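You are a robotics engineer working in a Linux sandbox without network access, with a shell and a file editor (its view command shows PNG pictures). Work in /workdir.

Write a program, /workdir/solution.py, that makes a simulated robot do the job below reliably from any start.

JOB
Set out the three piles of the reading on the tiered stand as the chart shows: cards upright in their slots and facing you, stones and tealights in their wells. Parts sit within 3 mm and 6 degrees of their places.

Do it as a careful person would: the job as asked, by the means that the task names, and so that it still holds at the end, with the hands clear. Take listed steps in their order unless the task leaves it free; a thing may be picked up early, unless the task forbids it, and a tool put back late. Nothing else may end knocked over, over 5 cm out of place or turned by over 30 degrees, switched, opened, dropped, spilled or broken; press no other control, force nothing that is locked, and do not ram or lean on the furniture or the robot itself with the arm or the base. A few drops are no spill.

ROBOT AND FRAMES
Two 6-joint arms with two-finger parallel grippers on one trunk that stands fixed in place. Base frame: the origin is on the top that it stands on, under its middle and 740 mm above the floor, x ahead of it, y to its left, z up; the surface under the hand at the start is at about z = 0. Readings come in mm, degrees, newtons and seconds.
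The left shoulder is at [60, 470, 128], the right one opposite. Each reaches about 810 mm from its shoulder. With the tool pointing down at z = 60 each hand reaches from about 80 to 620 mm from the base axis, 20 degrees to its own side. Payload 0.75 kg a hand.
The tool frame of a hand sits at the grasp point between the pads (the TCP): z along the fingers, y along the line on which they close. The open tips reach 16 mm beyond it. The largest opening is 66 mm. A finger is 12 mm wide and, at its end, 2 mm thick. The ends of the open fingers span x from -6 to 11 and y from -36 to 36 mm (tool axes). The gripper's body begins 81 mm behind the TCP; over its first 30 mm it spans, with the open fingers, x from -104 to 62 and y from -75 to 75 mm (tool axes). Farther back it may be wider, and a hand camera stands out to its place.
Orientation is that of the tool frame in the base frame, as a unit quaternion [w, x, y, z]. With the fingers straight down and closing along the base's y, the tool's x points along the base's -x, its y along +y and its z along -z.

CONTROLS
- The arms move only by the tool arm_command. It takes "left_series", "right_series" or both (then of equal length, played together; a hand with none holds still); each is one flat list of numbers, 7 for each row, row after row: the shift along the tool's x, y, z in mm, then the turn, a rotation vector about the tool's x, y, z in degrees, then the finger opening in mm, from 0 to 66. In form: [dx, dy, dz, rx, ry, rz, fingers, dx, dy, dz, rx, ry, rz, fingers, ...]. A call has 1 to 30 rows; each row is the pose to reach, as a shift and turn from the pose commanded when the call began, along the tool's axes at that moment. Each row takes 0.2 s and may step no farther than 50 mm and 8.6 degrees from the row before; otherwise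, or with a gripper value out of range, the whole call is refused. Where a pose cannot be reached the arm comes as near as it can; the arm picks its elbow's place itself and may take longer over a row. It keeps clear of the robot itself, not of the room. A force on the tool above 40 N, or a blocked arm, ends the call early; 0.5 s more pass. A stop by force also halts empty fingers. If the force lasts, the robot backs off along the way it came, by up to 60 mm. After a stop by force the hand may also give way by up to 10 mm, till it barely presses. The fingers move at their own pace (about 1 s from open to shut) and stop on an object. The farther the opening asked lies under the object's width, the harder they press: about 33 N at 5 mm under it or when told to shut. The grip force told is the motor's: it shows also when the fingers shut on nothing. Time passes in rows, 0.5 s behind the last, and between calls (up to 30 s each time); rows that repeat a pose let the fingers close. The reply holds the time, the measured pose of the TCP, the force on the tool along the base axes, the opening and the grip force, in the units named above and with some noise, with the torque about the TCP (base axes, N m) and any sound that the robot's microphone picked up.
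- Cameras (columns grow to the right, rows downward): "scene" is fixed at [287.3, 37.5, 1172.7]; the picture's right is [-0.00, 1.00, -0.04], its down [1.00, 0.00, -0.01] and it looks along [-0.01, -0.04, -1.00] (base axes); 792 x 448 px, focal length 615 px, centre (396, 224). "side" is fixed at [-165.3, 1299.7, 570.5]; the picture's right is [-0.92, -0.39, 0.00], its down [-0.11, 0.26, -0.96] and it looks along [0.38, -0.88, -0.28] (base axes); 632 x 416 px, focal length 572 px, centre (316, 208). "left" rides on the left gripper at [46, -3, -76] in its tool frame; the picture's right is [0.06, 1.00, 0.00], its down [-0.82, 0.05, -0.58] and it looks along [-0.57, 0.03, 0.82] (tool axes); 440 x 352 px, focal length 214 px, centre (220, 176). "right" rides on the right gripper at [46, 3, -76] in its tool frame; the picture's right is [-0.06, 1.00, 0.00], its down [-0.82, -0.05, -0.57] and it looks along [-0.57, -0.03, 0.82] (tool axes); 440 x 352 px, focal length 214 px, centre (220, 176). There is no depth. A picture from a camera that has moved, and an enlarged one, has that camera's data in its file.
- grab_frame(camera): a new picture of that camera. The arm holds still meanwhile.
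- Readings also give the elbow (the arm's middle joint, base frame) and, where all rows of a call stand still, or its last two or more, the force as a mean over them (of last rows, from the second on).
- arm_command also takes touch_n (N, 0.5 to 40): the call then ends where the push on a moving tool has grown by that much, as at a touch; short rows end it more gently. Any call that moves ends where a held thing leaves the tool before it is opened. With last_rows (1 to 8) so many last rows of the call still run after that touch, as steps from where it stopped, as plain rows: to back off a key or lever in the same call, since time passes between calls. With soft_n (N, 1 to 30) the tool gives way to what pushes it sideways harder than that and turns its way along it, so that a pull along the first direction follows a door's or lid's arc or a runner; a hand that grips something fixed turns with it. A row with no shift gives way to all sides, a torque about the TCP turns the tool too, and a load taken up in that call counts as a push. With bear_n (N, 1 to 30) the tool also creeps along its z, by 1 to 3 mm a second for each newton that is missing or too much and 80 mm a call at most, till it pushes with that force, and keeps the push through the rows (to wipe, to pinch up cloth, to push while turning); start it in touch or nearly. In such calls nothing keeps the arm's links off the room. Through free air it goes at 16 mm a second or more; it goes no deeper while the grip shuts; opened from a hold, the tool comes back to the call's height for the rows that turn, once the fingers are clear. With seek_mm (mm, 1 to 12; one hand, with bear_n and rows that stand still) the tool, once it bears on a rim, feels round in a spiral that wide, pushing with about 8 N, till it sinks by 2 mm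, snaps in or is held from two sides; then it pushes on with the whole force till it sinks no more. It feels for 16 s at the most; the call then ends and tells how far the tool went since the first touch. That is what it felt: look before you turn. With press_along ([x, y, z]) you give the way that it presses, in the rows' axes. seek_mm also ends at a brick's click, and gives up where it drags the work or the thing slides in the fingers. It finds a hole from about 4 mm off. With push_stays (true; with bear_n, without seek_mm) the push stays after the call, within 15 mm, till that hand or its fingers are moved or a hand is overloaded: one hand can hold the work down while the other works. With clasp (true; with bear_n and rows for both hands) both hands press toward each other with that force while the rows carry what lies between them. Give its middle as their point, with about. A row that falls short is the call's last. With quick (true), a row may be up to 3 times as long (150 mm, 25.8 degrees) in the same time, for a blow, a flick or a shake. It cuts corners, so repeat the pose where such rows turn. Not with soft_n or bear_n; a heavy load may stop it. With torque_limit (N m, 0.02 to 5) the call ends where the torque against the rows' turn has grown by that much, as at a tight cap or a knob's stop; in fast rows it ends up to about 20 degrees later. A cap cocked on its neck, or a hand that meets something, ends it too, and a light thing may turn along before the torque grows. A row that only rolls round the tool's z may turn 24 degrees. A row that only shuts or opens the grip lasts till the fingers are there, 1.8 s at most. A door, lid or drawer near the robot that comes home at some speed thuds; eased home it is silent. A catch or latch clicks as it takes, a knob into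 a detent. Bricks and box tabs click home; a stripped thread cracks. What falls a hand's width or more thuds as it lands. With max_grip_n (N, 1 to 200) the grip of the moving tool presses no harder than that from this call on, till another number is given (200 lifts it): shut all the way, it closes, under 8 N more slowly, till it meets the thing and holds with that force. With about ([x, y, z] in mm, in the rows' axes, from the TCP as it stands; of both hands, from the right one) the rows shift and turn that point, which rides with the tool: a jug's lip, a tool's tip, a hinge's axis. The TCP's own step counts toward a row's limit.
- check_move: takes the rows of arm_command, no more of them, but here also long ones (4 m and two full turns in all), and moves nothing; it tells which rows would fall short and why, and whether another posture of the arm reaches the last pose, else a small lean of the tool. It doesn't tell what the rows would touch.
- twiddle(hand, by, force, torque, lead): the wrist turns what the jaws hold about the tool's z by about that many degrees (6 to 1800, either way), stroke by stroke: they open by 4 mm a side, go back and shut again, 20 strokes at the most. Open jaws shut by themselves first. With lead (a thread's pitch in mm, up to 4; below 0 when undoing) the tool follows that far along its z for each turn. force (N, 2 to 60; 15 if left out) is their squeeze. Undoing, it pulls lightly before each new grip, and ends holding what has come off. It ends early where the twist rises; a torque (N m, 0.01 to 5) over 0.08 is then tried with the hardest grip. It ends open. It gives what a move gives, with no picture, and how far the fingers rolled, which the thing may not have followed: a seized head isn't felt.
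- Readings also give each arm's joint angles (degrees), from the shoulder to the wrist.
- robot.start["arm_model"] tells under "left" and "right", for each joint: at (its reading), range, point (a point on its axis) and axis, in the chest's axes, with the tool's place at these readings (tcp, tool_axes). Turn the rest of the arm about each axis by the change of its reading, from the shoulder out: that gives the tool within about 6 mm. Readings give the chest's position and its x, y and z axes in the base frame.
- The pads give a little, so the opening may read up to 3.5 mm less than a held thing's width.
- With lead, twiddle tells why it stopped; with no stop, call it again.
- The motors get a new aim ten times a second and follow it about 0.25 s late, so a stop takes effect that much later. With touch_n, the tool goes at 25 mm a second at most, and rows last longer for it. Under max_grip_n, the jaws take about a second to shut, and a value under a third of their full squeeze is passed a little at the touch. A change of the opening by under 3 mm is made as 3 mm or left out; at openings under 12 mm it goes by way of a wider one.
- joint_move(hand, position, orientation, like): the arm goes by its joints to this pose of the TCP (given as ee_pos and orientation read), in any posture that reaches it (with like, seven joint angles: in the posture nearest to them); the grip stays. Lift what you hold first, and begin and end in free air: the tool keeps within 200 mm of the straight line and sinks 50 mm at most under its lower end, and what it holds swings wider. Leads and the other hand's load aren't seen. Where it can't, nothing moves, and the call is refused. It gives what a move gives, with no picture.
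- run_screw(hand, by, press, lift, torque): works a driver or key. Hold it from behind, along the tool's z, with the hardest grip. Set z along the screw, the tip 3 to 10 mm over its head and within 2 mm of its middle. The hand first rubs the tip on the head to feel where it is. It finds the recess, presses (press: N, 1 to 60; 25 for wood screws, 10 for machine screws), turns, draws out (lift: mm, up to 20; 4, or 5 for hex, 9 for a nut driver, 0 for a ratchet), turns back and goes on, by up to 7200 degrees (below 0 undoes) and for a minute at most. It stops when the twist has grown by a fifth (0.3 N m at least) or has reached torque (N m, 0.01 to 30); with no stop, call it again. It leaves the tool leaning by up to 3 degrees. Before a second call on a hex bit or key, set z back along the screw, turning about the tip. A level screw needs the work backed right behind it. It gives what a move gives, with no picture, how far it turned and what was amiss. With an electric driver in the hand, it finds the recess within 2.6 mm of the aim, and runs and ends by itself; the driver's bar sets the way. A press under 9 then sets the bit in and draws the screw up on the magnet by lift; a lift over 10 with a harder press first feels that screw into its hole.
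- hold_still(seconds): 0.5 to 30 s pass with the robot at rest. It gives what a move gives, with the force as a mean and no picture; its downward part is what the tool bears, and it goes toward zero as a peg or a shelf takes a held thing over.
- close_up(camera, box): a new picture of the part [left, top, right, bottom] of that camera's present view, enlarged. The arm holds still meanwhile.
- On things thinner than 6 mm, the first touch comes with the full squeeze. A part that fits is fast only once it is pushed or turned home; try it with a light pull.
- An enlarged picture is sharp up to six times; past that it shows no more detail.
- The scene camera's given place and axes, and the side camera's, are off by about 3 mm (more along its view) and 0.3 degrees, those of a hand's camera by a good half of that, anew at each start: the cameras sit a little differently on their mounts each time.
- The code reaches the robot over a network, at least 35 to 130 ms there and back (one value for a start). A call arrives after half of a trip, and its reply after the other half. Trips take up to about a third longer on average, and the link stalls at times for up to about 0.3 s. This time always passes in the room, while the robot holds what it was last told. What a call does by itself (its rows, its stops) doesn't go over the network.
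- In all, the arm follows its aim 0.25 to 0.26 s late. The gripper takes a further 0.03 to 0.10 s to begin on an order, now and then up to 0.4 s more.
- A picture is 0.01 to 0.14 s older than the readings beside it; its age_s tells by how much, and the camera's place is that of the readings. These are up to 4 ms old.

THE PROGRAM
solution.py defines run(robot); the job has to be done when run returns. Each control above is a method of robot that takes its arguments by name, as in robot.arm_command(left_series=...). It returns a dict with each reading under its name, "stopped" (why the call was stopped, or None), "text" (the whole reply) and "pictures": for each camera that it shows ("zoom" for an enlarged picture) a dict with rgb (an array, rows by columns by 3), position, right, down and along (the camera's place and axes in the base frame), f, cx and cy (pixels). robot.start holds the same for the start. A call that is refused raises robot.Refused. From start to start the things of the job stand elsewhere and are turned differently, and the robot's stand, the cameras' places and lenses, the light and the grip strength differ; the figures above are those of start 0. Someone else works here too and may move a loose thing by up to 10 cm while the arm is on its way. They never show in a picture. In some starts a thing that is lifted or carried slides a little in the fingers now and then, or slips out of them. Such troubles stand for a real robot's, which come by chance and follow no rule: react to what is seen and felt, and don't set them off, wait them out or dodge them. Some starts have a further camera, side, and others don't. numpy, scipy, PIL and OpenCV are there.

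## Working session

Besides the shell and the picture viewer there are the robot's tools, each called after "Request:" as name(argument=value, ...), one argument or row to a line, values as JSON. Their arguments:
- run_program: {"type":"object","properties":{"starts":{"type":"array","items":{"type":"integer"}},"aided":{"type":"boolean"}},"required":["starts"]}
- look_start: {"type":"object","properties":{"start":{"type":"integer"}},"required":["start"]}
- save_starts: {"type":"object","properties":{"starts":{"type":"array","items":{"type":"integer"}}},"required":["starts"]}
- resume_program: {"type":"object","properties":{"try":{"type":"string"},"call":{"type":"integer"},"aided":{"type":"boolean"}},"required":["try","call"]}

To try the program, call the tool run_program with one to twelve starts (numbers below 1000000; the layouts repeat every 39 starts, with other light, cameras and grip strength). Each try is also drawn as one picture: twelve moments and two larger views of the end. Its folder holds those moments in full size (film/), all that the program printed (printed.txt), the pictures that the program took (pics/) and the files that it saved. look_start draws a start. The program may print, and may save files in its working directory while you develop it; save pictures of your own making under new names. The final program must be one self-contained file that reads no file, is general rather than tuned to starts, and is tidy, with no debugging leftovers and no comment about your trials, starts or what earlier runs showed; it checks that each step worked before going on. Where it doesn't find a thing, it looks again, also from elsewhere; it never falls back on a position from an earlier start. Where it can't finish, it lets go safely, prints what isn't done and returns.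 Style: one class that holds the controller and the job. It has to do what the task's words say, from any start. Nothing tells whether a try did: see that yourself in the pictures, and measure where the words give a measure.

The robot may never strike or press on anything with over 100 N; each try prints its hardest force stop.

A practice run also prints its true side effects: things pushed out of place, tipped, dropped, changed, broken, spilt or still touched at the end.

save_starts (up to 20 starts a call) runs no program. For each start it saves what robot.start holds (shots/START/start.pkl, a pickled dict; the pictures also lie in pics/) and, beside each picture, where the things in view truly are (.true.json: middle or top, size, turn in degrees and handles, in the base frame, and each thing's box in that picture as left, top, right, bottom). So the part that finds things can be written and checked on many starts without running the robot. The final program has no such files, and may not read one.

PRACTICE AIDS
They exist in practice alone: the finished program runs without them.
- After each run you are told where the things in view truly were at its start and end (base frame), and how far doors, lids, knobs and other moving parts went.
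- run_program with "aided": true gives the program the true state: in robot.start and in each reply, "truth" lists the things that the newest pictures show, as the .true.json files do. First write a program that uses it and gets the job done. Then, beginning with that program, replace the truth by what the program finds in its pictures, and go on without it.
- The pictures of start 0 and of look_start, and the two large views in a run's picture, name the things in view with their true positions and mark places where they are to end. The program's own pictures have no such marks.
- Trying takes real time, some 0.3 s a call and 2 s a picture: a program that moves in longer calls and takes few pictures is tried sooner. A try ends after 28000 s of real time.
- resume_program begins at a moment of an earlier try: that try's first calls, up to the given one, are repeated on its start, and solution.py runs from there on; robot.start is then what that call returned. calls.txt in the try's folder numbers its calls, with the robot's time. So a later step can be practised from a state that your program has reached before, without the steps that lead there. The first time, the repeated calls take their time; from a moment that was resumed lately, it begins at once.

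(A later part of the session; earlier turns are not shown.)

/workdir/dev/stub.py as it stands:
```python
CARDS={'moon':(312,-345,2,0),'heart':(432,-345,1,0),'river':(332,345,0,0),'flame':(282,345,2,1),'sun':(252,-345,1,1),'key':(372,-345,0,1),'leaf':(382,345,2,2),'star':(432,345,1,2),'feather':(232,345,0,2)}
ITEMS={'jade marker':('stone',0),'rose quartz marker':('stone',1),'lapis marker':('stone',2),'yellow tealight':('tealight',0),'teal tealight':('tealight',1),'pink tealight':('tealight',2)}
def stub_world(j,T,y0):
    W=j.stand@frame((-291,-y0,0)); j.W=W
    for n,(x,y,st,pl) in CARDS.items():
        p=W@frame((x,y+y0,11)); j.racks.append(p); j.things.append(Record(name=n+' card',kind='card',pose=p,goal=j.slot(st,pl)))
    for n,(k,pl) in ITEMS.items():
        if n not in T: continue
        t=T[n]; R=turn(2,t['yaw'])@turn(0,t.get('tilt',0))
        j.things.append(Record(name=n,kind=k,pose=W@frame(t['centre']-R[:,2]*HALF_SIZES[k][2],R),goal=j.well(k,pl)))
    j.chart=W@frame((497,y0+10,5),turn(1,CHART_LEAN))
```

```bash
cd /workdir && ls && wc -l src/*.py dev/*.py && cat b.sh && cat src/a_geom.py
```

```text
__pycache__
b.sh
dev
pics
runs
shots
solution.py
src
start0
view
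   326 src/a_geom.py
   236 src/b_edges.py
   212 src/c_find.py
   289 src/d_motion.py
   376 src/e_look.py
   109 src/f_handle.py
    19 dev/an.py
     9 dev/an2.py
    30 dev/arm.py
    40 dev/ba.py
    40 dev/ba0.py
    47 dev/ba2.py
    46 dev/base.py
    23 dev/chart.py
    19 dev/chart2.py
    27 dev/col.py
    29 dev/dbg.py
    23 dev/e1.py
    26 dev/e2.py
    31 dev/e3.py
    17 dev/e4.py
    33 dev/e5.py
    33 dev/e6.py
    15 dev/exp1.py
    35 dev/exp2.py
    32 dev/exp3.py
   128 dev/fit.py
    16 dev/grip.py
    19 dev/kin.py
     9 dev/lg.py
    10 dev/mont.py
    18 dev/mount.py
    28 dev/off.py
    21 dev/rect.py
    26 dev/servo.py
    11 dev/stub.py
    10 dev/survey.py
    15 dev/t10.py
    15 dev/t11.py
    25 dev/t12.py
    15 dev/t2.py
    18 dev/t3.py
    21 dev/t4.py
    36 dev/t5.py
    26 dev/t6.py
    14 dev/t7.py
    56 dev/t8.py
     9 dev/t9.py
     8 dev/t_chart.py
    13 dev/t_stand.py
    17 dev/tru.py
  2706 total
#!/bin/bash
cd /workdir; cat src/[a-z]_*.py > solution.py
if [ -n "$1" ]; then cat dev/dbg.py dev/stub.py dev/$1.py >> solution.py; fi
python3 -m py_compile solution.py && wc -l solution.py
"""Set out a three-pile card reading on the tiered stand, as its chart shows.

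Lengths are in mm and angles in degrees.  A pose is a 4 x 4 matrix in the base
frame.  Joint angles run from the shoulder to the tool and are the true ones,
that is, the readings plus the offsets found by looking at the stand.
"""

from functools import partial
from types import SimpleNamespace as Record

import cv2
import numpy as np
from scipy.linalg import block_diag
from scipy.optimize import least_squares, linear_sum_assignment
from scipy.sparse.csgraph import dijkstra
from scipy.spatial.transform import Rotation

# The stand, in its own frame: origin on the table under its middle.
MAT_TOP = 9.0
STAND_FRONT, STAND_BACK, STAND_HALF_WIDTH = -102.9, 103.1, 182.7
TRAY_TOP = 27.0
STEP_START, STEP_DEPTH = -24.0, 42.0
STEP_TOPS = (33.0, 58.0, 83.0)
PILE_YS = (118.0, 0.0, -118.0)
SLOT_HALF_LENGTH, SLOT_DEPTH = 50.0, 16.0
WELL_X = -64.7
WELLS = {"stone": Record(y=31.0, radius=15.2, depth=8.0),
         "tealight": Record(y=-26.9, radius=20.8, depth=5.0)}

# The loose things, in their own frames: origin in the middle of the foot.
CARD_WIDTH, CARD_HEIGHT = 97.0, 142.0
RACK_FLOOR, RACK_DEPTH = 11.0, 18.0
PRINT_SCALE = np.array([1.0, 0.99, 0.99])
HALF_SIZES = {"card": (0.5, CARD_WIDTH / 2, CARD_HEIGHT / 2),
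              "stone": (14.5, 14.5, 21.0), "tealight": (19.5, 19.5, 7.5)}
# Radius and height of the rings that outline a stone, and the wax of a tealight.
PROFILES = {"stone": [(13.1, 0), (14.1, 1.5), (14.4, 6), (14.6, 14), (14.6, 21), (13.4, 27),
                      (12.1, 32), (9.0, 37), (6.3, 40.5), (3.5, 42)],
            "tealight": [(18.2, 14.3)]}
# Redness and blueness, against the grey mat, of the parts and of what lies around them.
PART_COLOURS = {("green", "stone"): (-0.39, -0.33), ("pink", "stone"): (0.18, 0.02),
                ("blue", "stone"): (-0.12, 0.55), ("yellow", "tealight"): (0.13, -1.07),
                ("teal", "tealight"): (-0.91, -0.04), ("pink", "tealight"): (0.62, 0.30)}
OTHER_COLOURS = [(0.0, 0.0), (0.08, -0.15), (0.16, -0.31), (0.34, -0.41), (0.3, -0.25),
                 (0.55, -0.45), (0.2, -0.5)]

# The chart, in its own frame: origin in the middle of its lower edge.
CHART_WIDTH, CHART_HEIGHT, CHART_LEAN = 421.0, 302.0, 30.2
CHART_COLUMNS, CHART_ROWS = (117.5, 1.0, -115.5), (89.8, 157.5, 225.1)
THUMBNAIL_SIZE = np.array([0.0, 42.8, 63.3])
CHART_SPOTS = {"stone": (-2.0, 36.0), "tealight": (-57.0, 36.0)}

# The arms.
UPPER_ARM, ELBOW_SET, FOREARM, HAND = 305.94, 11.31, 300.0, 199.75
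JOINT_LOW = np.array([-120.0, -70.0, 30.0, -150.0, 12.0, -168.0])
JOINT_HIGH = np.array([120.0, 64.0, 160.0, 150.0, 116.0, 168.0])
WIDEST = 66.0
UP = np.array([0.0, 0.0, 1.0])


class Trouble(Exception):
    """A step did not work out."""


# --------------------------------------------------------------------------
# Frames

def turn(axis, angle):
    """Rotation matrices about the x (0), y (1) or z (2) axis."""
    angle = np.radians(angle)
    matrix = np.zeros(np.shape(angle) + (3, 3))
    i, j = (axis + 1) % 3, (axis + 2) % 3
    matrix[..., axis, axis] = 1
    matrix[..., i, i] = matrix[..., j, j] = np.cos(angle)
    matrix[..., j, i] = np.sin(angle)
    matrix[..., i, j] = -np.sin(angle)
    return matrix


def heading(pose):
    return np.degrees(np.arctan2(pose[1, 0], pose[0, 0]))


def rotation(vector):
    return Rotation.from_rotvec(vector, degrees=True).as_matrix()


def rotation_vector(matrix):
    return Rotation.from_matrix(matrix).as_rotvec(degrees=True)


def frame(origin=(0, 0, 0), axes=np.eye(3)):
    origin, axes = np.asarray(origin, float), np.asarray(axes, float)
    pose = np.zeros(np.broadcast_shapes(origin.shape[:-1], axes.shape[:-2]) + (4, 4))
    pose[..., :3, :3], pose[..., :3, 3], pose[..., 3, 3] = axes, origin, 1
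    return pose


def invert(pose):
    return np.linalg.inv(pose)


def place(pose, points):
    """Points of a pose's frame, in the frame that the pose is given in."""
    return np.asarray(points, float) @ pose[:3, :3].T + pose[:3, 3]


def shifted(pose, shift):
    return frame(pose[..., :3, 3] + shift, pose[..., :3, :3])


def nudged(pose, change):
    """A pose shifted and turned along its own axes by six numbers."""
    return pose @ frame(change[:3], rotation(change[3:]))


def difference(pose, other):
    """The six numbers by which pose is nudged to give other."""
    step = invert(pose) @ other
    return np.r_[step[:3, 3], rotation_vector(step[:3, :3])]


def unit(vectors):
    vectors = np.asarray(vectors, float)
    return vectors / (np.linalg.norm(vectors, axis=-1, keepdims=True) + 1e-12)


def angle_between(a, b):
    return np.degrees(np.arccos(np.clip((unit(a) * unit(b)).sum(-1), -1, 1)))


def swing(a, b):
    """The least rotation that takes direction a to direction b."""
    return rotation(unit(np.cross(a, b)) * angle_between(a, b)[..., None])


def pointing_down(yaw, tilt=0.0):
    """Tool axes for fingers that point down, tilted about their closing line."""
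    return turn(2, yaw) @ turn(1, 180.0 + np.asarray(tilt))


# --------------------------------------------------------------------------
# Arm kinematics

def linkage(shoulder, q):
    """Elbow, wrist and tool pose for joint angles of shape (..., 6)."""
    base = turn(2, q[..., 0])
    elbow = shoulder + UPPER_ARM * (base @ turn(1, q[..., 1] + ELBOW_SET))[..., 2]
    forearm = base @ turn(1, q[..., 1] + q[..., 2] - 90)
    wrist = elbow + FOREARM * forearm[..., 0]
    axes = forearm @ turn(0, q[..., 3]) @ turn(1, q[..., 4] + 90) @ turn(2, q[..., 5])
    return elbow, wrist, frame(wrist + HAND * axes[..., 2], axes)


def forward(shoulder, q):
    return linkage(shoulder, q)[2]


def inverse(shoulder, tool):
    """Joint angles, elbow up and wrist bent down, for tool poses."""
    reach = tool[..., :3, 3] - HAND * tool[..., :3, 2] - shoulder
    out, up = np.hypot(reach[..., 0], reach[..., 1]), reach[..., 2]
    span = np.hypot(out, up)
    cosine = (UPPER_ARM ** 2 + span ** 2 - FOREARM ** 2) / (2 * UPPER_ARM * span)
    upper = np.arctan2(out, up) - np.arccos(np.clip(cosine, -1, 1))
    dip = np.degrees(np.arctan2(UPPER_ARM * np.cos(upper) - up, out - UPPER_ARM * np.sin(upper)))
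    base = np.degrees(np.arctan2(reach[..., 1], reach[..., 0]))
    lift = np.degrees(upper) - ELBOW_SET
    hand = np.swapaxes(turn(2, base) @ turn(1, dip), -1, -2) @ tool[..., :3, :3] @ turn(1, -90.0)
    wrist = np.degrees([np.arctan2(hand[..., 1, 0], -hand[..., 2, 0]),
                        np.arccos(np.clip(hand[..., 0, 0], -1, 1)),
                        np.arctan2(hand[..., 0, 1], hand[..., 0, 2])])
    return np.stack([base, lift, dip + 90 - lift, *wrist], axis=-1)


def in_range(q):
    return ((q >= JOINT_LOW) & (q <= JOINT_HIGH)).all(-1)


def shoulder_load(q):
    """Gravity's torque on the shoulder, as a share of that at full stretch."""
    upper = np.sin(np.radians(q[..., 1] + ELBOW_SET))
    lower = np.cos(np.radians(q[..., 1] + q[..., 2] - 90))
    hand = forward(np.zeros(3), q * [0, 1, 1, 1, 1, 1])[..., 0, 2]
    return 0.585 * upper + 0.355 * lower + 0.06 * hand


def joint_loads(q):
    """Gravity's torque on each joint, as a share of its most, less its usual share."""
    roll, pitch = np.radians(q[..., 3]), np.radians(q[..., 4])
    dip = np.radians(q[..., 1] + q[..., 2] - 90)
    loads = np.zeros(q.shape)
    loads[..., 1] = shoulder_load(q) - 0.7
    loads[..., 2] = np.cos(dip) - 0.8
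    loads[..., 3] = -np.cos(dip) * np.sin(roll) * np.sin(pitch)
    loads[..., 4] = np.cos(dip) * np.cos(roll) * np.cos(pitch) - np.sin(dip) * np.sin(pitch)
    return loads


def droop(q):
    """How far each joint comes to rest from its command, friction aside."""
    sag = np.zeros(q.shape)
    sag[..., 1] = 1.6 * shoulder_load(q) + 0.08
    sag[..., 2] = 0.5
    sag[..., 4] = 0.1
    return sag


def friction(q):
    """How far each joint trails its command."""
    lag = np.zeros(q.shape) + [0.3, 0.0, 0.38, 0.11, 0.11, 0.18]
    lag[..., 1] = 0.15 + 0.75 * np.abs(shoulder_load(q))
    return lag


# --------------------------------------------------------------------------
# Bodies: the robot is a set of balls (x, y, z, radius), the room a set of solids.

def gripper_balls(width, padding=0.0):
    """The fingers, and the body of the gripper grown by padding."""
    fingers, body = [], [(53, 0, -78, 15), (-5, 0, -112, 32), (-42, 0, -112, 22),
                         (0, 0, -150, 30), (0, 0, -195, 34)]
    for side in (-1, 1):
        for z in (14.5, 10, 4, -4, -14, -27, -42, -58):
            back = min(16 - z, 56)
            radius, half = max(1.5, 1 + 0.195 * back), 6 + 0.3 * back
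            fingers += [(x + 1, side * (width / 2 + radius), z, radius)
                        for x in (radius - half, 0, half - radius)]
        body += [(x, side * y, -84, 16) for x in (-8, 8) for y in (12, 37, 62)]
        body += [(x, side * 12, z, 13) for x in (-95, -66) for z in (-101, -124)]
    return np.vstack([fingers, np.add(body, [0, 0, 0, padding])])


def thing_balls(kind):
    if kind == "card":
        across = np.linspace(-0.5, 0.5, 8) * (CARD_WIDTH - 2)
        return np.array([(0, y, z, 1) for y in across
                         for z in np.linspace(1, CARD_HEIGHT - 1, 11)
                         if z < 2 or abs(y) == across[-1]])
    if kind == "stone":
        return np.array([(0, 0, 13, 14.5), (0, 0, 29, 13)], float)
    around = np.radians(np.arange(0, 360, 45))
    return np.array([(12 * np.cos(a), 12 * np.sin(a), 7.5, 7.5) for a in around])


def arm_balls(shoulder, q, hand_balls):
    """All balls of an arm for joint angles of shape (n, 6), as (n, balls, 4)."""
    elbow, wrist, tool = linkage(shoulder, q)
    along = np.linspace(0, 1, 7)[:-1, None]
    centres = [hand_balls[:, :3] @ np.swapaxes(tool[:, :3, :3], 1, 2) + tool[:, None, :3, 3],
               elbow[:, None] + along * (wrist - elbow)[:, None],
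               elbow[:, None] + along[1:4] * (shoulder - elbow)[:, None]]
    radii = np.r_[hand_balls[:, 3], [36] * 9]
    centres = np.concatenate(centres, axis=1)
    return np.dstack([centres, np.broadcast_to(radii, centres.shape[:2])])


def solid(pose, low, high, round_=False):
    """A box, or the cylinder within it, by two corners in a pose's frame."""
    low, high = np.asarray(low, float), np.asarray(high, float)
    return Record(pose=pose @ frame((low + high) / 2), half=(high - low) / 2, round=round_)


def thing_solid(thing):
    x, y, z = HALF_SIZES[thing.kind]
    return solid(thing.pose, (-x, -y, 0), (x, y, 2 * z), thing.kind != "card")


def stand_solids(stand):
    solids = [solid(stand, (STAND_FRONT, -STAND_HALF_WIDTH, -20),
                    (STEP_START, STAND_HALF_WIDTH, TRAY_TOP))]
    for i, top in enumerate(STEP_TOPS):
        solids.append(solid(stand, (STEP_START + i * STEP_DEPTH, -STAND_HALF_WIDTH, -20),
                            (STEP_START + (i + 1) * STEP_DEPTH, STAND_HALF_WIDTH, top)))
    return solids


def clearance(balls, solids):
    """The least gap to any solid, for each set in balls of shape (n, balls, 4)."""
    gap = np.full(len(balls), 1e3)
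    centres, radii = balls[..., :3], balls[..., 3]
    low, high = centres.min((0, 1)), centres.max((0, 1))
    for body in solids:
        extent = np.abs(body.pose[:3, :3]) @ body.half + 80
        if (body.pose[:3, 3] + extent < low).any() or (body.pose[:3, 3] - extent > high).any():
            continue
        x, y, z = np.moveaxis(np.abs((centres - body.pose[:3, 3]) @ body.pose[:3, :3]), -1, 0)
        if body.round:
            out = [np.hypot(x, y) - body.half[0], z - body.half[2]]
        else:
            out = [x - body.half[0], y - body.half[1], z - body.half[2]]
        outside = np.sqrt(sum(np.maximum(part, 0) ** 2 for part in out))
        inside = np.minimum(np.maximum.reduce(out), 0)
        gap = np.minimum(gap, (outside + inside - radii).min(1))
    return gap


def ball_clearance(balls, others):
    """The least gap to the big balls of another arm."""
    mine, others = balls[:, balls[0, :, 3] > 10], others[others[:, 3] > 4]
    squares = ((mine[..., :3] ** 2).sum(-1)[..., None] + (others[:, :3] ** 2).sum(-1)
               - 2 * mine[..., :3] @ others[:, :3].T)
    return (np.sqrt(np.maximum(squares, 0)) - mine[..., 3:] - others[:, 3]).min((1, 2))


def hidden(eye, points, solids, balls=()):
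    """Which points a solid or a ball hides from the eye."""
    result = np.zeros(len(points), bool)
    for body in solids:
        local = invert(body.pose)
        start = place(local, points)
        ray = place(local, eye) - start + 1e-9
        half = np.where(body.half > 3, body.half - 2, body.half)
        a, b = (-half - start) / ray, (half - start) / ray
        enter, leave = np.minimum(a, b).max(1), np.maximum(a, b).min(1)
        result |= (enter < leave) & (leave > 0) & (enter < 1)
    if len(balls):
        centres, radii = balls[:, :3] - eye, 1.35 * balls[:, 3] + 1
        ahead = np.linalg.norm(centres, axis=1) > radii + 2
        centres, radii = centres[ahead], radii[ahead]
        length = np.linalg.norm(points - eye, axis=1, keepdims=True)
        along = (points - eye) @ centres.T / length
        near = (centres ** 2).sum(1) - along ** 2 < radii ** 2
        result |= (near & (along > 0) & (along < length)).any(1)
    return result
```

```bash
cd /workdir && cat src/b_edges.py
```

```text
# --------------------------------------------------------------------------
# Pictures and edge models

BRIGHTNESS, WARMTH, LIKENESS = 0, 1, 2


def make_view(picture, pose, balls):
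    """A picture with its camera's pose and the robot's balls at that moment."""
    smooth = cv2.GaussianBlur(picture["rgb"].astype(np.float32), (0, 0), 0.7)
    logs = np.log(smooth + 8)
    tones = np.dstack([np.log(smooth.mean(2) + 8), 1.2 * (logs[..., 0] - logs[..., 2]),
                       np.zeros_like(logs[..., 0])])
    return Record(rgb=smooth, tones=tones, pose=pose, balls=balls, f=picture["f"], zoom=1.0,
                  centre=np.array([picture["cx"], picture["cy"]]) - 0.5,
                  size=np.array(smooth.shape[1::-1]))


def given_pose(picture):
    left, _, right = np.linalg.svd(np.transpose([picture[k] for k in ("right", "down", "along")]))
    return frame(picture["position"], left @ right)


def project(view, points):
    local = (points - view.pose[:3, 3]) @ view.pose[:3, :3]
    return view.centre + view.f * local[..., :2] / np.maximum(local[..., 2:], 1e-3)


def rays(view, pixels):
    flat = (np.asarray(pixels, float) - view.centre) / view.f
    return unit(np.concatenate([flat, np.ones_like(flat[..., :1])], axis=-1) @ view.pose[:3, :3].T)


def on_level(view, pixels, z):
    """Where the rays through pixels meet the level z."""
    eye, directions = view.pose[:3, 3], rays(view, pixels)
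    return eye + directions * (z - eye[2]) / directions[..., 2:]


def sample(image, pixels):
    """The image at pixels of shape (rows, columns, 2)."""
    pixels = np.clip(pixels, -9, 9999).astype(np.float32)
    return cv2.remap(image, pixels[..., 0], pixels[..., 1], cv2.INTER_CUBIC,
                     borderMode=cv2.BORDER_REPLICATE)


def in_picture(view, points, border=3):
    pixels = project(view, points)
    return ((pixels > border) & (pixels < view.size - 1 - border)).all(-1)


def seen(view, points, solids=()):
    return in_picture(view, points) & ~hidden(view.pose[:3, 3], points, solids, view.balls)


def edge(a, b, dark, tone, step=8.0, trim=4.0):
    """Rows of point, direction, direction of the lower tone, and kind of tone."""
    a, b = np.array(a, float), np.array(b, float)
    length = np.linalg.norm(b - a)
    places = np.linspace(trim, length - trim, max(3, round(length / step)))
    return np.array([[*(a + unit(b - a) * s), *unit(b - a), *dark, tone] for s in places])


def moved_edges(pose, edges):
    axes = pose[:3, :3]
    return np.c_[place(pose, edges[:, :3]), edges[:, 3:6] @ axes.T, edges[:, 6:9] @ axes.T,
                 edges[:, 9]]


def stand_edges():
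    """Slots and wells are dark; the outline is warm wood against the grey mat."""
    edges, half, sides = [], SLOT_HALF_LENGTH, (-STAND_HALF_WIDTH, STAND_HALF_WIDTH)
    for i, top in enumerate(STEP_TOPS):
        start = STEP_START + i * STEP_DEPTH
        x = start + STEP_DEPTH / 2
        for y in PILE_YS:
            edges += [edge((x + dx, y - half, top + dz), (x + dx, y + half, top + dz),
                           (-np.sign(dx), 0, 0), BRIGHTNESS)
                      for dx, dz in ((1.4, -1.4), (-1.8, -0.6))]
            edges += [edge((x - 0.8, y + end, top - 2), (x + 1.2, y + end, top - 2),
                           (0, -np.sign(end), 0), BRIGHTNESS, trim=0.8) for end in (-half, half)]
        edges += [edge((start, y, top - 2.2), (start + STEP_DEPTH, y, top - 2.2),
                       (0, np.sign(y), 0), WARMTH, 4) for y in sides]
    edges += [edge((STAND_FRONT, y, TRAY_TOP - 2.2), (STEP_START, y, TRAY_TOP - 2.2),
                   (0, np.sign(y), 0), WARMTH, 4) for y in sides]
    edges += [edge((x, sides[0], z - 2.2), (x, sides[1], z - 2.2), (np.sign(x), 0, 0), WARMTH)
              for x, z in ((STAND_FRONT, TRAY_TOP), (STAND_BACK, STEP_TOPS[-1]))]
    for y in PILE_YS:
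        for well in WELLS.values():
            for axes in turn(2, np.arange(0, 360, 15)):
                point = (WELL_X, y + well.y, TRAY_TOP - 1.65) + well.radius * axes[:, 0]
                edges.append([[*point, *axes[:, 1], *-axes[:, 0], BRIGHTNESS]])
    return np.vstack(edges)


def lay_edges(view, edges, solids):
    """Pixels of the edges, their normals toward the lower tone, and which are seen."""
    points, eye = edges[:, :3], view.pose[:3, 3]
    pixels = project(view, points)
    along = unit(project(view, points + 0.5 * edges[:, 3:6]) - pixels)
    normals = along[:, ::-1] * [-1, 1]
    normals *= np.sign(((project(view, points + 0.5 * edges[:, 6:9]) - pixels) * normals)
                       .sum(1, keepdims=True))
    outline = (edges[:, 9] != WARMTH) | (((eye - points) * edges[:, 6:9]).sum(1) < -2)
    return pixels, normals, outline & seen(view, points, solids)


def match_edges(view, edges, solids, radius):
    """For each visible edge point, the nearest fitting step in the picture."""
    pixels, normals, shown = lay_edges(view, edges, solids)
    index = np.flatnonzero(shown)
    pixels, normals = pixels[index], normals[index]
    if not len(index):
        return Record(index=index, pixels=pixels, normals=normals, weights=np.zeros(0))
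    steps = np.arange(-radius - 1, radius + 1.01, 0.5)
    rows = np.arange(len(index))
    tones = sample(view.tones, pixels[:, None] + steps[:, None] * normals[:, None])
    tones = tones[rows, :, edges[index, 9].astype(int)]
    falls, steps = tones[:, :-2] - tones[:, 2:], steps[1:-1]
    best = (falls * np.exp(-0.5 * (steps / radius) ** 2))[:, 1:-1].argmax(1) + 1
    before, peak, after = (falls[rows, best + k] for k in (-1, 0, 1))
    curve = np.minimum(before - 2 * peak + after, -1e-6)
    offsets = steps[best] + 0.25 * np.clip((before - after) / curve, -2, 2)
    weights = np.clip((peak - 0.025) / 0.06, 0, 1) * (peak >= np.maximum(before, after) - 0.003)
    return Record(index=index, pixels=pixels + offsets[:, None] * normals, normals=normals,
                  weights=weights)


def fit_edges(views, model, pose, spread, radii, solids=(), tolerance=0.7, aim=1e-3):
    """Refine the pose of an edge model, searching each of the radii in turn.

    The model is an array of edges, or a function that gives one for a view and a
    pose.  The pose may be off by about spread (six numbers), each camera's aim by
    about aim degrees.
    """
    first, views = pose, [Record(**vars(view)) for view in views]
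    spread = np.r_[spread, np.repeat([np.radians(aim) * view.f for view in views], 2)]
    prior, shifts = np.diag(1 / spread ** 2), np.zeros(2 * len(views))
    for radius in radii:
        edges = [model(view, pose) if callable(model) else model for view in views]
        matches = [match_edges(view, moved_edges(pose, own), solids, radius)
                   for view, own in zip(views, edges)]
        weights = np.concatenate([match.weights for match in matches])
        normals = block_diag(*[match.normals for match in matches])

        def misses(at):
            return np.concatenate([
                ((project(view, place(at, own[match.index, :3])) - match.pixels)
                 * match.normals).sum(1) for view, own, match in zip(views, edges, matches)])

        for _ in range(4):
            miss = misses(pose)
            slopes = np.transpose([misses(nudged(pose, d)) - miss for d in 0.01 * np.eye(6)])
            slopes = np.hstack([slopes / 0.01, normals])
            scale = max(0.6 * tolerance, radius / 4)
            trust = 2 * weights / tolerance ** 2 / (1 + (miss / scale) ** 2) ** 2
            information = slopes.T @ (slopes * trust[:, None])
            pull = slopes.T @ (trust * miss) + prior @ np.r_[difference(first, pose), shifts]
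            step = -np.linalg.solve(information + prior, pull)
            pose, shifts = nudged(pose, step[:6]), shifts + step[6:]
            for view, shift in zip(views, step[6:].reshape(-1, 2)):
                view.centre = view.centre + shift
    good = (weights > 0.3) & (np.abs(miss) < tolerance)
    return Record(pose=pose, information=information[:6, :6], count=good.sum(),
                  share=good.sum() / max(len(good), 1))


def best_shift(view, edges, solids, reach):
    """The shift in pixels, up to reach, that lays the edges best on the picture."""
    if not hasattr(view, "slopes"):
        tones = cv2.GaussianBlur(view.tones, (0, 0), 0.8)
        slopes = np.stack([cv2.Sobel(tones, -1, 1, 0), cv2.Sobel(tones, -1, 0, 1)], axis=-1) / 8
        slopes /= np.linalg.norm(slopes, axis=-1, keepdims=True) + 0.04
        view.slopes = np.pad(slopes.transpose(2, 3, 0, 1), [(0, 0)] * 2 + [(60, 60)] * 2)
    pixels, normals, shown = lay_edges(view, edges, solids)
    score = np.zeros((2 * reach + 1,) * 2, np.float32)
    for (u, v), normal, tone in zip(pixels[shown].round().astype(int) + 60, normals[shown],
                                    edges[shown, 9].astype(int)):
        patch = view.slopes[tone, :, v - reach:v + reach + 1, u - reach:u + reach + 1]
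        score -= normal[0] * patch[0] + normal[1] * patch[1]
    v, u = np.unravel_index(score.argmax(), score.shape)
    return score.max(), np.array([u, v]) - reach


def resect(view, edges, solids, doubt):
    """The camera's true pose from known edges; its aim may be off by doubt degrees."""
    first, best = view.pose, (-np.inf, view.pose)
    if doubt > 1:
        aims = (-3, 0, 3) if doubt > 3 else (0,)
        for change in np.stack(np.meshgrid(aims, aims, np.arange(-doubt, doubt + 0.1, 1.5)), -1) \
                .reshape(-1, 3):
            view.pose = first @ frame(axes=rotation(change))
            score, (u, v) = best_shift(view, edges[::2], solids, 12)
            if score > best[0]:
                best = score, view.pose @ frame(axes=rotation(np.degrees([v, -u, 0]) / view.f))
    view.pose = guess = best[1]
    fit = fit_edges([view], moved_edges(invert(guess), edges), guess,
                    [6 * doubt] * 3 + [1.2 * doubt] * 3,
                    (6, 4, 3, 2, 2) if doubt > 1 else (3 * view.zoom, 3, 2, 2), solids)
    view.pose = first
    fit.pose = guess @ invert(fit.pose) @ guess
    return fit


def plan_grid(xs, ys, z):
    x, y = np.meshgrid(xs, ys, indexing="ij")
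    return np.dstack([x, y, np.full(x.shape, z)])


def find_stand(view):
    """The pose of the stand, a warm oblong on a grey mat, in a picture from above."""
    grid = plan_grid(np.arange(40, 640, 3.0), np.arange(-520, 520, 3.0), 45.0)
    warmth = sample(view.tones[..., WARMTH], project(view, grid))
    warmth = np.where(in_picture(view, grid), warmth, np.median(warmth)).astype(np.float32)
    local = plan_grid(np.arange(-171, 172, 3.0), np.arange(-240, 241, 3.0), 0.0)
    best = (-np.inf, None)
    for yaw in range(-20, 21, 2):
        x, y, _ = np.moveaxis(np.abs(local @ turn(2, yaw)), -1, 0)
        out = np.maximum(x + STAND_FRONT, y - STAND_HALF_WIDTH)
        inner, ring = (out < 0) & (out > -30), (out > 0) & (out < 24)
        contrast = cv2.filter2D(warmth, -1, inner / inner.sum() - ring / ring.sum())
        where = np.unravel_index(contrast.argmax(), contrast.shape)
        if contrast.max() > best[0]:
            best = contrast.max(), frame(grid[where] * [1, 1, 0], turn(2, yaw))
    rough, edges, best = best[1], stand_edges(), (-np.inf, None)
    size = (view.pose[2, 3] - 45) / view.f
    for yaw in np.arange(-4, 4.1, 1.0):
        pose = rough @ frame(axes=turn(2, yaw))
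        score, shift = best_shift(view, moved_edges(pose, edges), stand_solids(pose),
                                  int(24 / size))
        if score > best[0]:
            best = score, shifted(pose, size * (view.pose[:3, :2] @ shift) * [1, 1, 0])
    fit = fit_edges([view], edges, best[1], (10, 10, 6, 0.4, 0.4, 2), (4, 3, 2, 2),
                    stand_solids(best[1]))
    return frame(fit.pose[:3, 3] * [1, 1, 0], turn(2, heading(fit.pose))), fit
```

```bash
cd /workdir && cat src/c_find.py
```

```text
# --------------------------------------------------------------------------
# The chart and the cards

def oblong_edges(y, z, half_width, half_height, inward, step=8.0):
    """An oblong in the plane x = 0, darker inside (inward 1) or outside (-1)."""
    corners = [(0, y + a * half_width, z + b * half_height)
               for a, b in ((-1, -1), (1, -1), (1, 1), (-1, 1))]
    sides = zip(corners, corners[1:] + corners[:1])
    return [edge(a, b, inward * unit((0, y, z) - np.add(a, b) / 2), BRIGHTNESS, step)
            for a, b in sides]


def chart_edges():
    edges = oblong_edges(0, CHART_HEIGHT / 2, CHART_WIDTH / 2, CHART_HEIGHT / 2, -1)
    del edges[2]
    for y in CHART_COLUMNS:
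        for z in CHART_ROWS:
            edges += oblong_edges(y, z, *THUMBNAIL_SIZE[1:] / 2, 1)
    return np.vstack(edges)


def find_chart(view, stand):
    """The pose of the chart, which leans somewhere behind the stand."""
    edges, best = chart_edges(), (-np.inf, None)
    for y in range(-160, 161, 40):
        for yaw in range(-12, 13, 2):
            pose = stand @ frame((225, y, 5), turn(2, yaw) @ turn(1, CHART_LEAN))
            score, shift = best_shift(view, moved_edges(pose, edges), (), 24)
            if score > best[0]:
                middle = place(pose, (0, 0, CHART_ROWS[0]))
                moved = on_level(view, project(view, middle) + shift, middle[2])
                best = score, shifted(pose, moved - middle)
    return fit_edges([view], edges, best[1], (8, 8, 8, 1, 1, 2), (4, 3, 2, 2), tolerance=1.0)


def face_grid(ys, zs):
    """Points of the plane x = 0, laid out as a picture that is seen from the front."""
    y, z = np.meshgrid(ys, zs)
    return np.dstack([0 * y, y, z])


def face_points():
    """One point for each square millimetre of a card's face."""
    return face_grid(CARD_WIDTH / 2 - 0.5 - np.arange(CARD_WIDTH),
                     CARD_HEIGHT - 0.5 - np.arange(CARD_HEIGHT))


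def thumbnail_points(chart, step, pile):
    shares = (face_points() - CARD_HEIGHT / 2 * UP) / (1, CARD_WIDTH, CARD_HEIGHT)
    return place(chart, shares * THUMBNAIL_SIZE + (0, CHART_COLUMNS[pile], CHART_ROWS[step]))


def colour_tones(rgb):
    """Logarithmic brightness, redness and blueness."""
    red, green, blue = np.moveaxis(np.log(np.maximum(rgb, 0) + 4), -1, 0)
    return np.stack([(red + green + blue) / 3, red - green, blue - green], axis=-1)


def face_edges(face):
    """An edge model of the picture on a card, without the card's own outline."""
    tone = cv2.GaussianBlur(np.log(np.maximum(face.mean(2), 0) + 8), (0, 0), 0.8)
    slope = np.dstack([cv2.Sobel(tone, -1, 1, 0), cv2.Sobel(tone, -1, 0, 1)]) / 8
    strength, uphill = np.linalg.norm(slope, axis=2), unit(slope)
    pixels = np.dstack(np.meshgrid(np.arange(CARD_WIDTH), np.arange(CARD_HEIGHT)))
    before, after = (sample(strength, pixels + k * uphill) for k in (-1, 1))
    crest = (strength > np.maximum(before, after)) & (strength > 0.025)
    offset = (before - after) / np.minimum(2 * (before + after - 2 * strength), -1e-9)
    downhill = np.dstack([0 * strength, uphill])
    middle = CARD_HEIGHT / 2 * UP
    points = (face_points() - offset[..., None] * downhill - middle) * PRINT_SCALE + middle
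    points[..., 0] = -HALF_SIZES["card"][0]
    edges = []
    for top in range(3, int(CARD_HEIGHT) - 7, 5):
        for left in range(3, int(CARD_WIDTH) - 7, 5):
            cell = (strength * crest)[top:top + 5, left:left + 5]
            at = tuple(np.unravel_index(cell.argmax(), cell.shape) + np.array([top, left]))
            if cell.any():
                edges.append([*points[at], *np.cross((1, 0, 0), downhill[at]), *downhill[at],
                              BRIGHTNESS])
    return np.array(edges)


def find_faces(view, faces, middle):
    """Likeness and pose of the best match for each face among the cards that stand in
    holders about a middle pose.  Only their heads show."""
    def shrunk(rgb):
        return cv2.GaussianBlur(colour_tones(rgb), (0, 0), 1.0)[::2, ::2].astype(np.float32)

    heads = [shrunk(face[1:38]) for face in faces]
    grid = face_grid(np.arange(180, -180, -1.0), np.arange(16, -54, -1.0))
    found = [(-1.0, None)] * len(faces)
    for yaw in range(-12, 13, 4):
        for x in range(-160, 181, 20):
            plane = middle @ frame((x, 0, RACK_FLOOR + CARD_HEIGHT), turn(2, yaw))
            points = place(plane, grid)
            picture = shrunk(sample(view.rgb, project(view, points)))
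            for i, head in enumerate(heads):
                _, score, _, (u, v) = cv2.minMaxLoc(
                    cv2.matchTemplate(picture, head, cv2.TM_CCOEFF_NORMED))
                match = points[2 * v, 2 * u + int(CARD_WIDTH / 2)]
                if score > found[i][0] and in_picture(view, match):
                    top = on_level(view, project(view, match), plane[2, 3] - 1.5)
                    found[i] = score, frame(top - (CARD_HEIGHT - 1.5) * UP, plane[:3, :3])
    return found


# --------------------------------------------------------------------------
# The stones and the tealights

def middle_of(kind, pose):
    return place(pose, HALF_SIZES[kind][2] * UP)


def pose_about(kind, middle, axis=UP):
    """The pose of a thing with this middle and axis."""
    return frame(middle - HALF_SIZES[kind][2] * unit(axis), swing(UP, unit(axis) + [1e-6, 0, 0]))


def box_corners(middle, half):
    return middle + np.multiply(half, 2.0 * np.indices((2, 2, 2)).reshape(3, -1).T - 1)


def ring_points(kind):
    around = turn(2, np.arange(0, 360, 6))[:, :, 0]
    return np.vstack([radius * around + z * UP for radius, z in PROFILES[kind]])


def outline_edges(kind, view, pose):
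    """The edge model of a round thing's outline in a view."""
    points = ring_points(kind)
    pixels = project(view, place(pose, points)).astype(np.float32)
    hull = cv2.convexHull(pixels, returnPoints=False).ravel()
    hull = np.r_[hull, hull[0]]
    length = np.r_[0, np.linalg.norm(np.diff(pixels[hull], axis=0), axis=1).cumsum()]
    even = np.linspace(0, length[-1], 60, endpoint=False)

    def spaced(along):
        return np.transpose([np.interp(along % length[-1], length, c) for c in points[hull].T])

    here, step = spaced(even), length[-1] / 200
    return np.c_[here, unit(spaced(even + step) - spaced(even - step)),
                 unit(here - here.mean(0)), np.full(len(here), LIKENESS)]


def paint(mask, view, points, value):
    """Fill what the hull of these points covers in a view."""
    pixels = np.clip(project(view, points), -2e4, 2e4).round().astype(np.int32)
    return cv2.fillConvexPoly(mask, cv2.convexHull(pixels), value)


def colour_classes(view, grey, covers):
    """For each pixel, the number of the nearest colour in the palette; -1 where covered."""
    view.colours = colour_tones(view.rgb) - np.r_[0, grey].astype(np.float32)
    palette = np.float32([*PART_COLOURS.values(), *OTHER_COLOURS])
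    chroma = cv2.GaussianBlur(view.colours[..., 1:], (0, 0), 0.8)
    classes = np.linalg.norm(chroma[:, :, None] - palette, axis=-1).argmin(-1).astype(np.int16)
    for points in covers:
        if (((points - view.pose[:3, 3]) @ view.pose[:3, 2]) > 0).any():
            paint(classes, view, points, -1)
    return classes


def find_blobs(view, part, supports):
    """Patches of a part's colour and size, the likeliest first."""
    mask = (view.classes == list(PART_COLOURS).index((part.colour, part.kind))).astype(np.uint8)
    mask = cv2.morphologyEx(mask, cv2.MORPH_OPEN, np.ones((2, 2)))
    mask = cv2.morphologyEx(mask, cv2.MORPH_CLOSE, np.ones((5, 5)))
    count, labels, stats, centres = cv2.connectedComponentsWithStats(mask)
    eye, blobs = view.pose[:3, 3], []
    for i in 1 + np.flatnonzero(stats[1:, 4] > 30):
        line = eye + np.arange(40.0, 1700, 2)[:, None] * rays(view, centres[i])
        gaps = clearance(np.c_[line, np.zeros(len(line))][:, None], supports)
        point = line[max(0, np.argmax(gaps < 0) - 10)]
        area = stats[i, 4] * ((point - eye) @ view.pose[:3, 2] / view.f) ** 2 / 900
        spread = np.linalg.eigvalsh(np.cov(np.nonzero(labels == i)))
        fullness = stats[i, 4] / (4 * np.pi * spread[1])
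        if gaps.min() < 0 and 0.2 < area < 2.2 and fullness > 0.25:
            blobs.append(Record(point=point, view=view, pixel=centres[i],
                                colour=np.median(view.colours[labels == i], axis=0),
                                flaw=abs(np.log(area)) + 2 * max(0, 0.6 - fullness)))
    return sorted(blobs, key=lambda blob: blob.flaw)


def set_likeness(view, colour):
    view.tones[..., LIKENESS] = -np.linalg.norm((view.colours - colour) * [0.3, 1, 1], axis=-1)


def crossing(blobs):
    """The point nearest to the lines of sight of some blobs."""
    normal, pull = 1e-3 * np.eye(3), 1e-3 * blobs[0].point
    for blob in blobs:
        ray = rays(blob.view, blob.pixel)
        across = np.eye(3) - np.outer(ray, ray)
        normal, pull = normal + across, pull + across @ blob.view.pose[:3, 3]
    return np.linalg.solve(normal, pull)


def fit_part(kind, blobs, solids):
    """The pose of a round thing, standing or lying, from its blobs in several views."""
    for blob in blobs:
        set_likeness(blob.view, blob.colour)
    views, point = [blob.view for blob in blobs], crossing(blobs)
    axes = [UP, *(turn(2, np.arange(0, 360, 45)) @ (1, 0, 0 if kind == "stone" else 0.8))]
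    fits = []
    for axis in axes:
        start = pose_about(kind, point, axis)
        start = shifted(start, point - place(start, ring_points(kind).mean(0) * 0.9))
        fits.append(fit_edges(views, partial(outline_edges, kind), start, (8, 8, 8, 25, 25, 1),
                              (16, 12, 8, 5, 4), solids, 1.2, aim=0.25))
    return max(fits, key=lambda fit: fit.count + 3 * fit.pose[2, 2])
```

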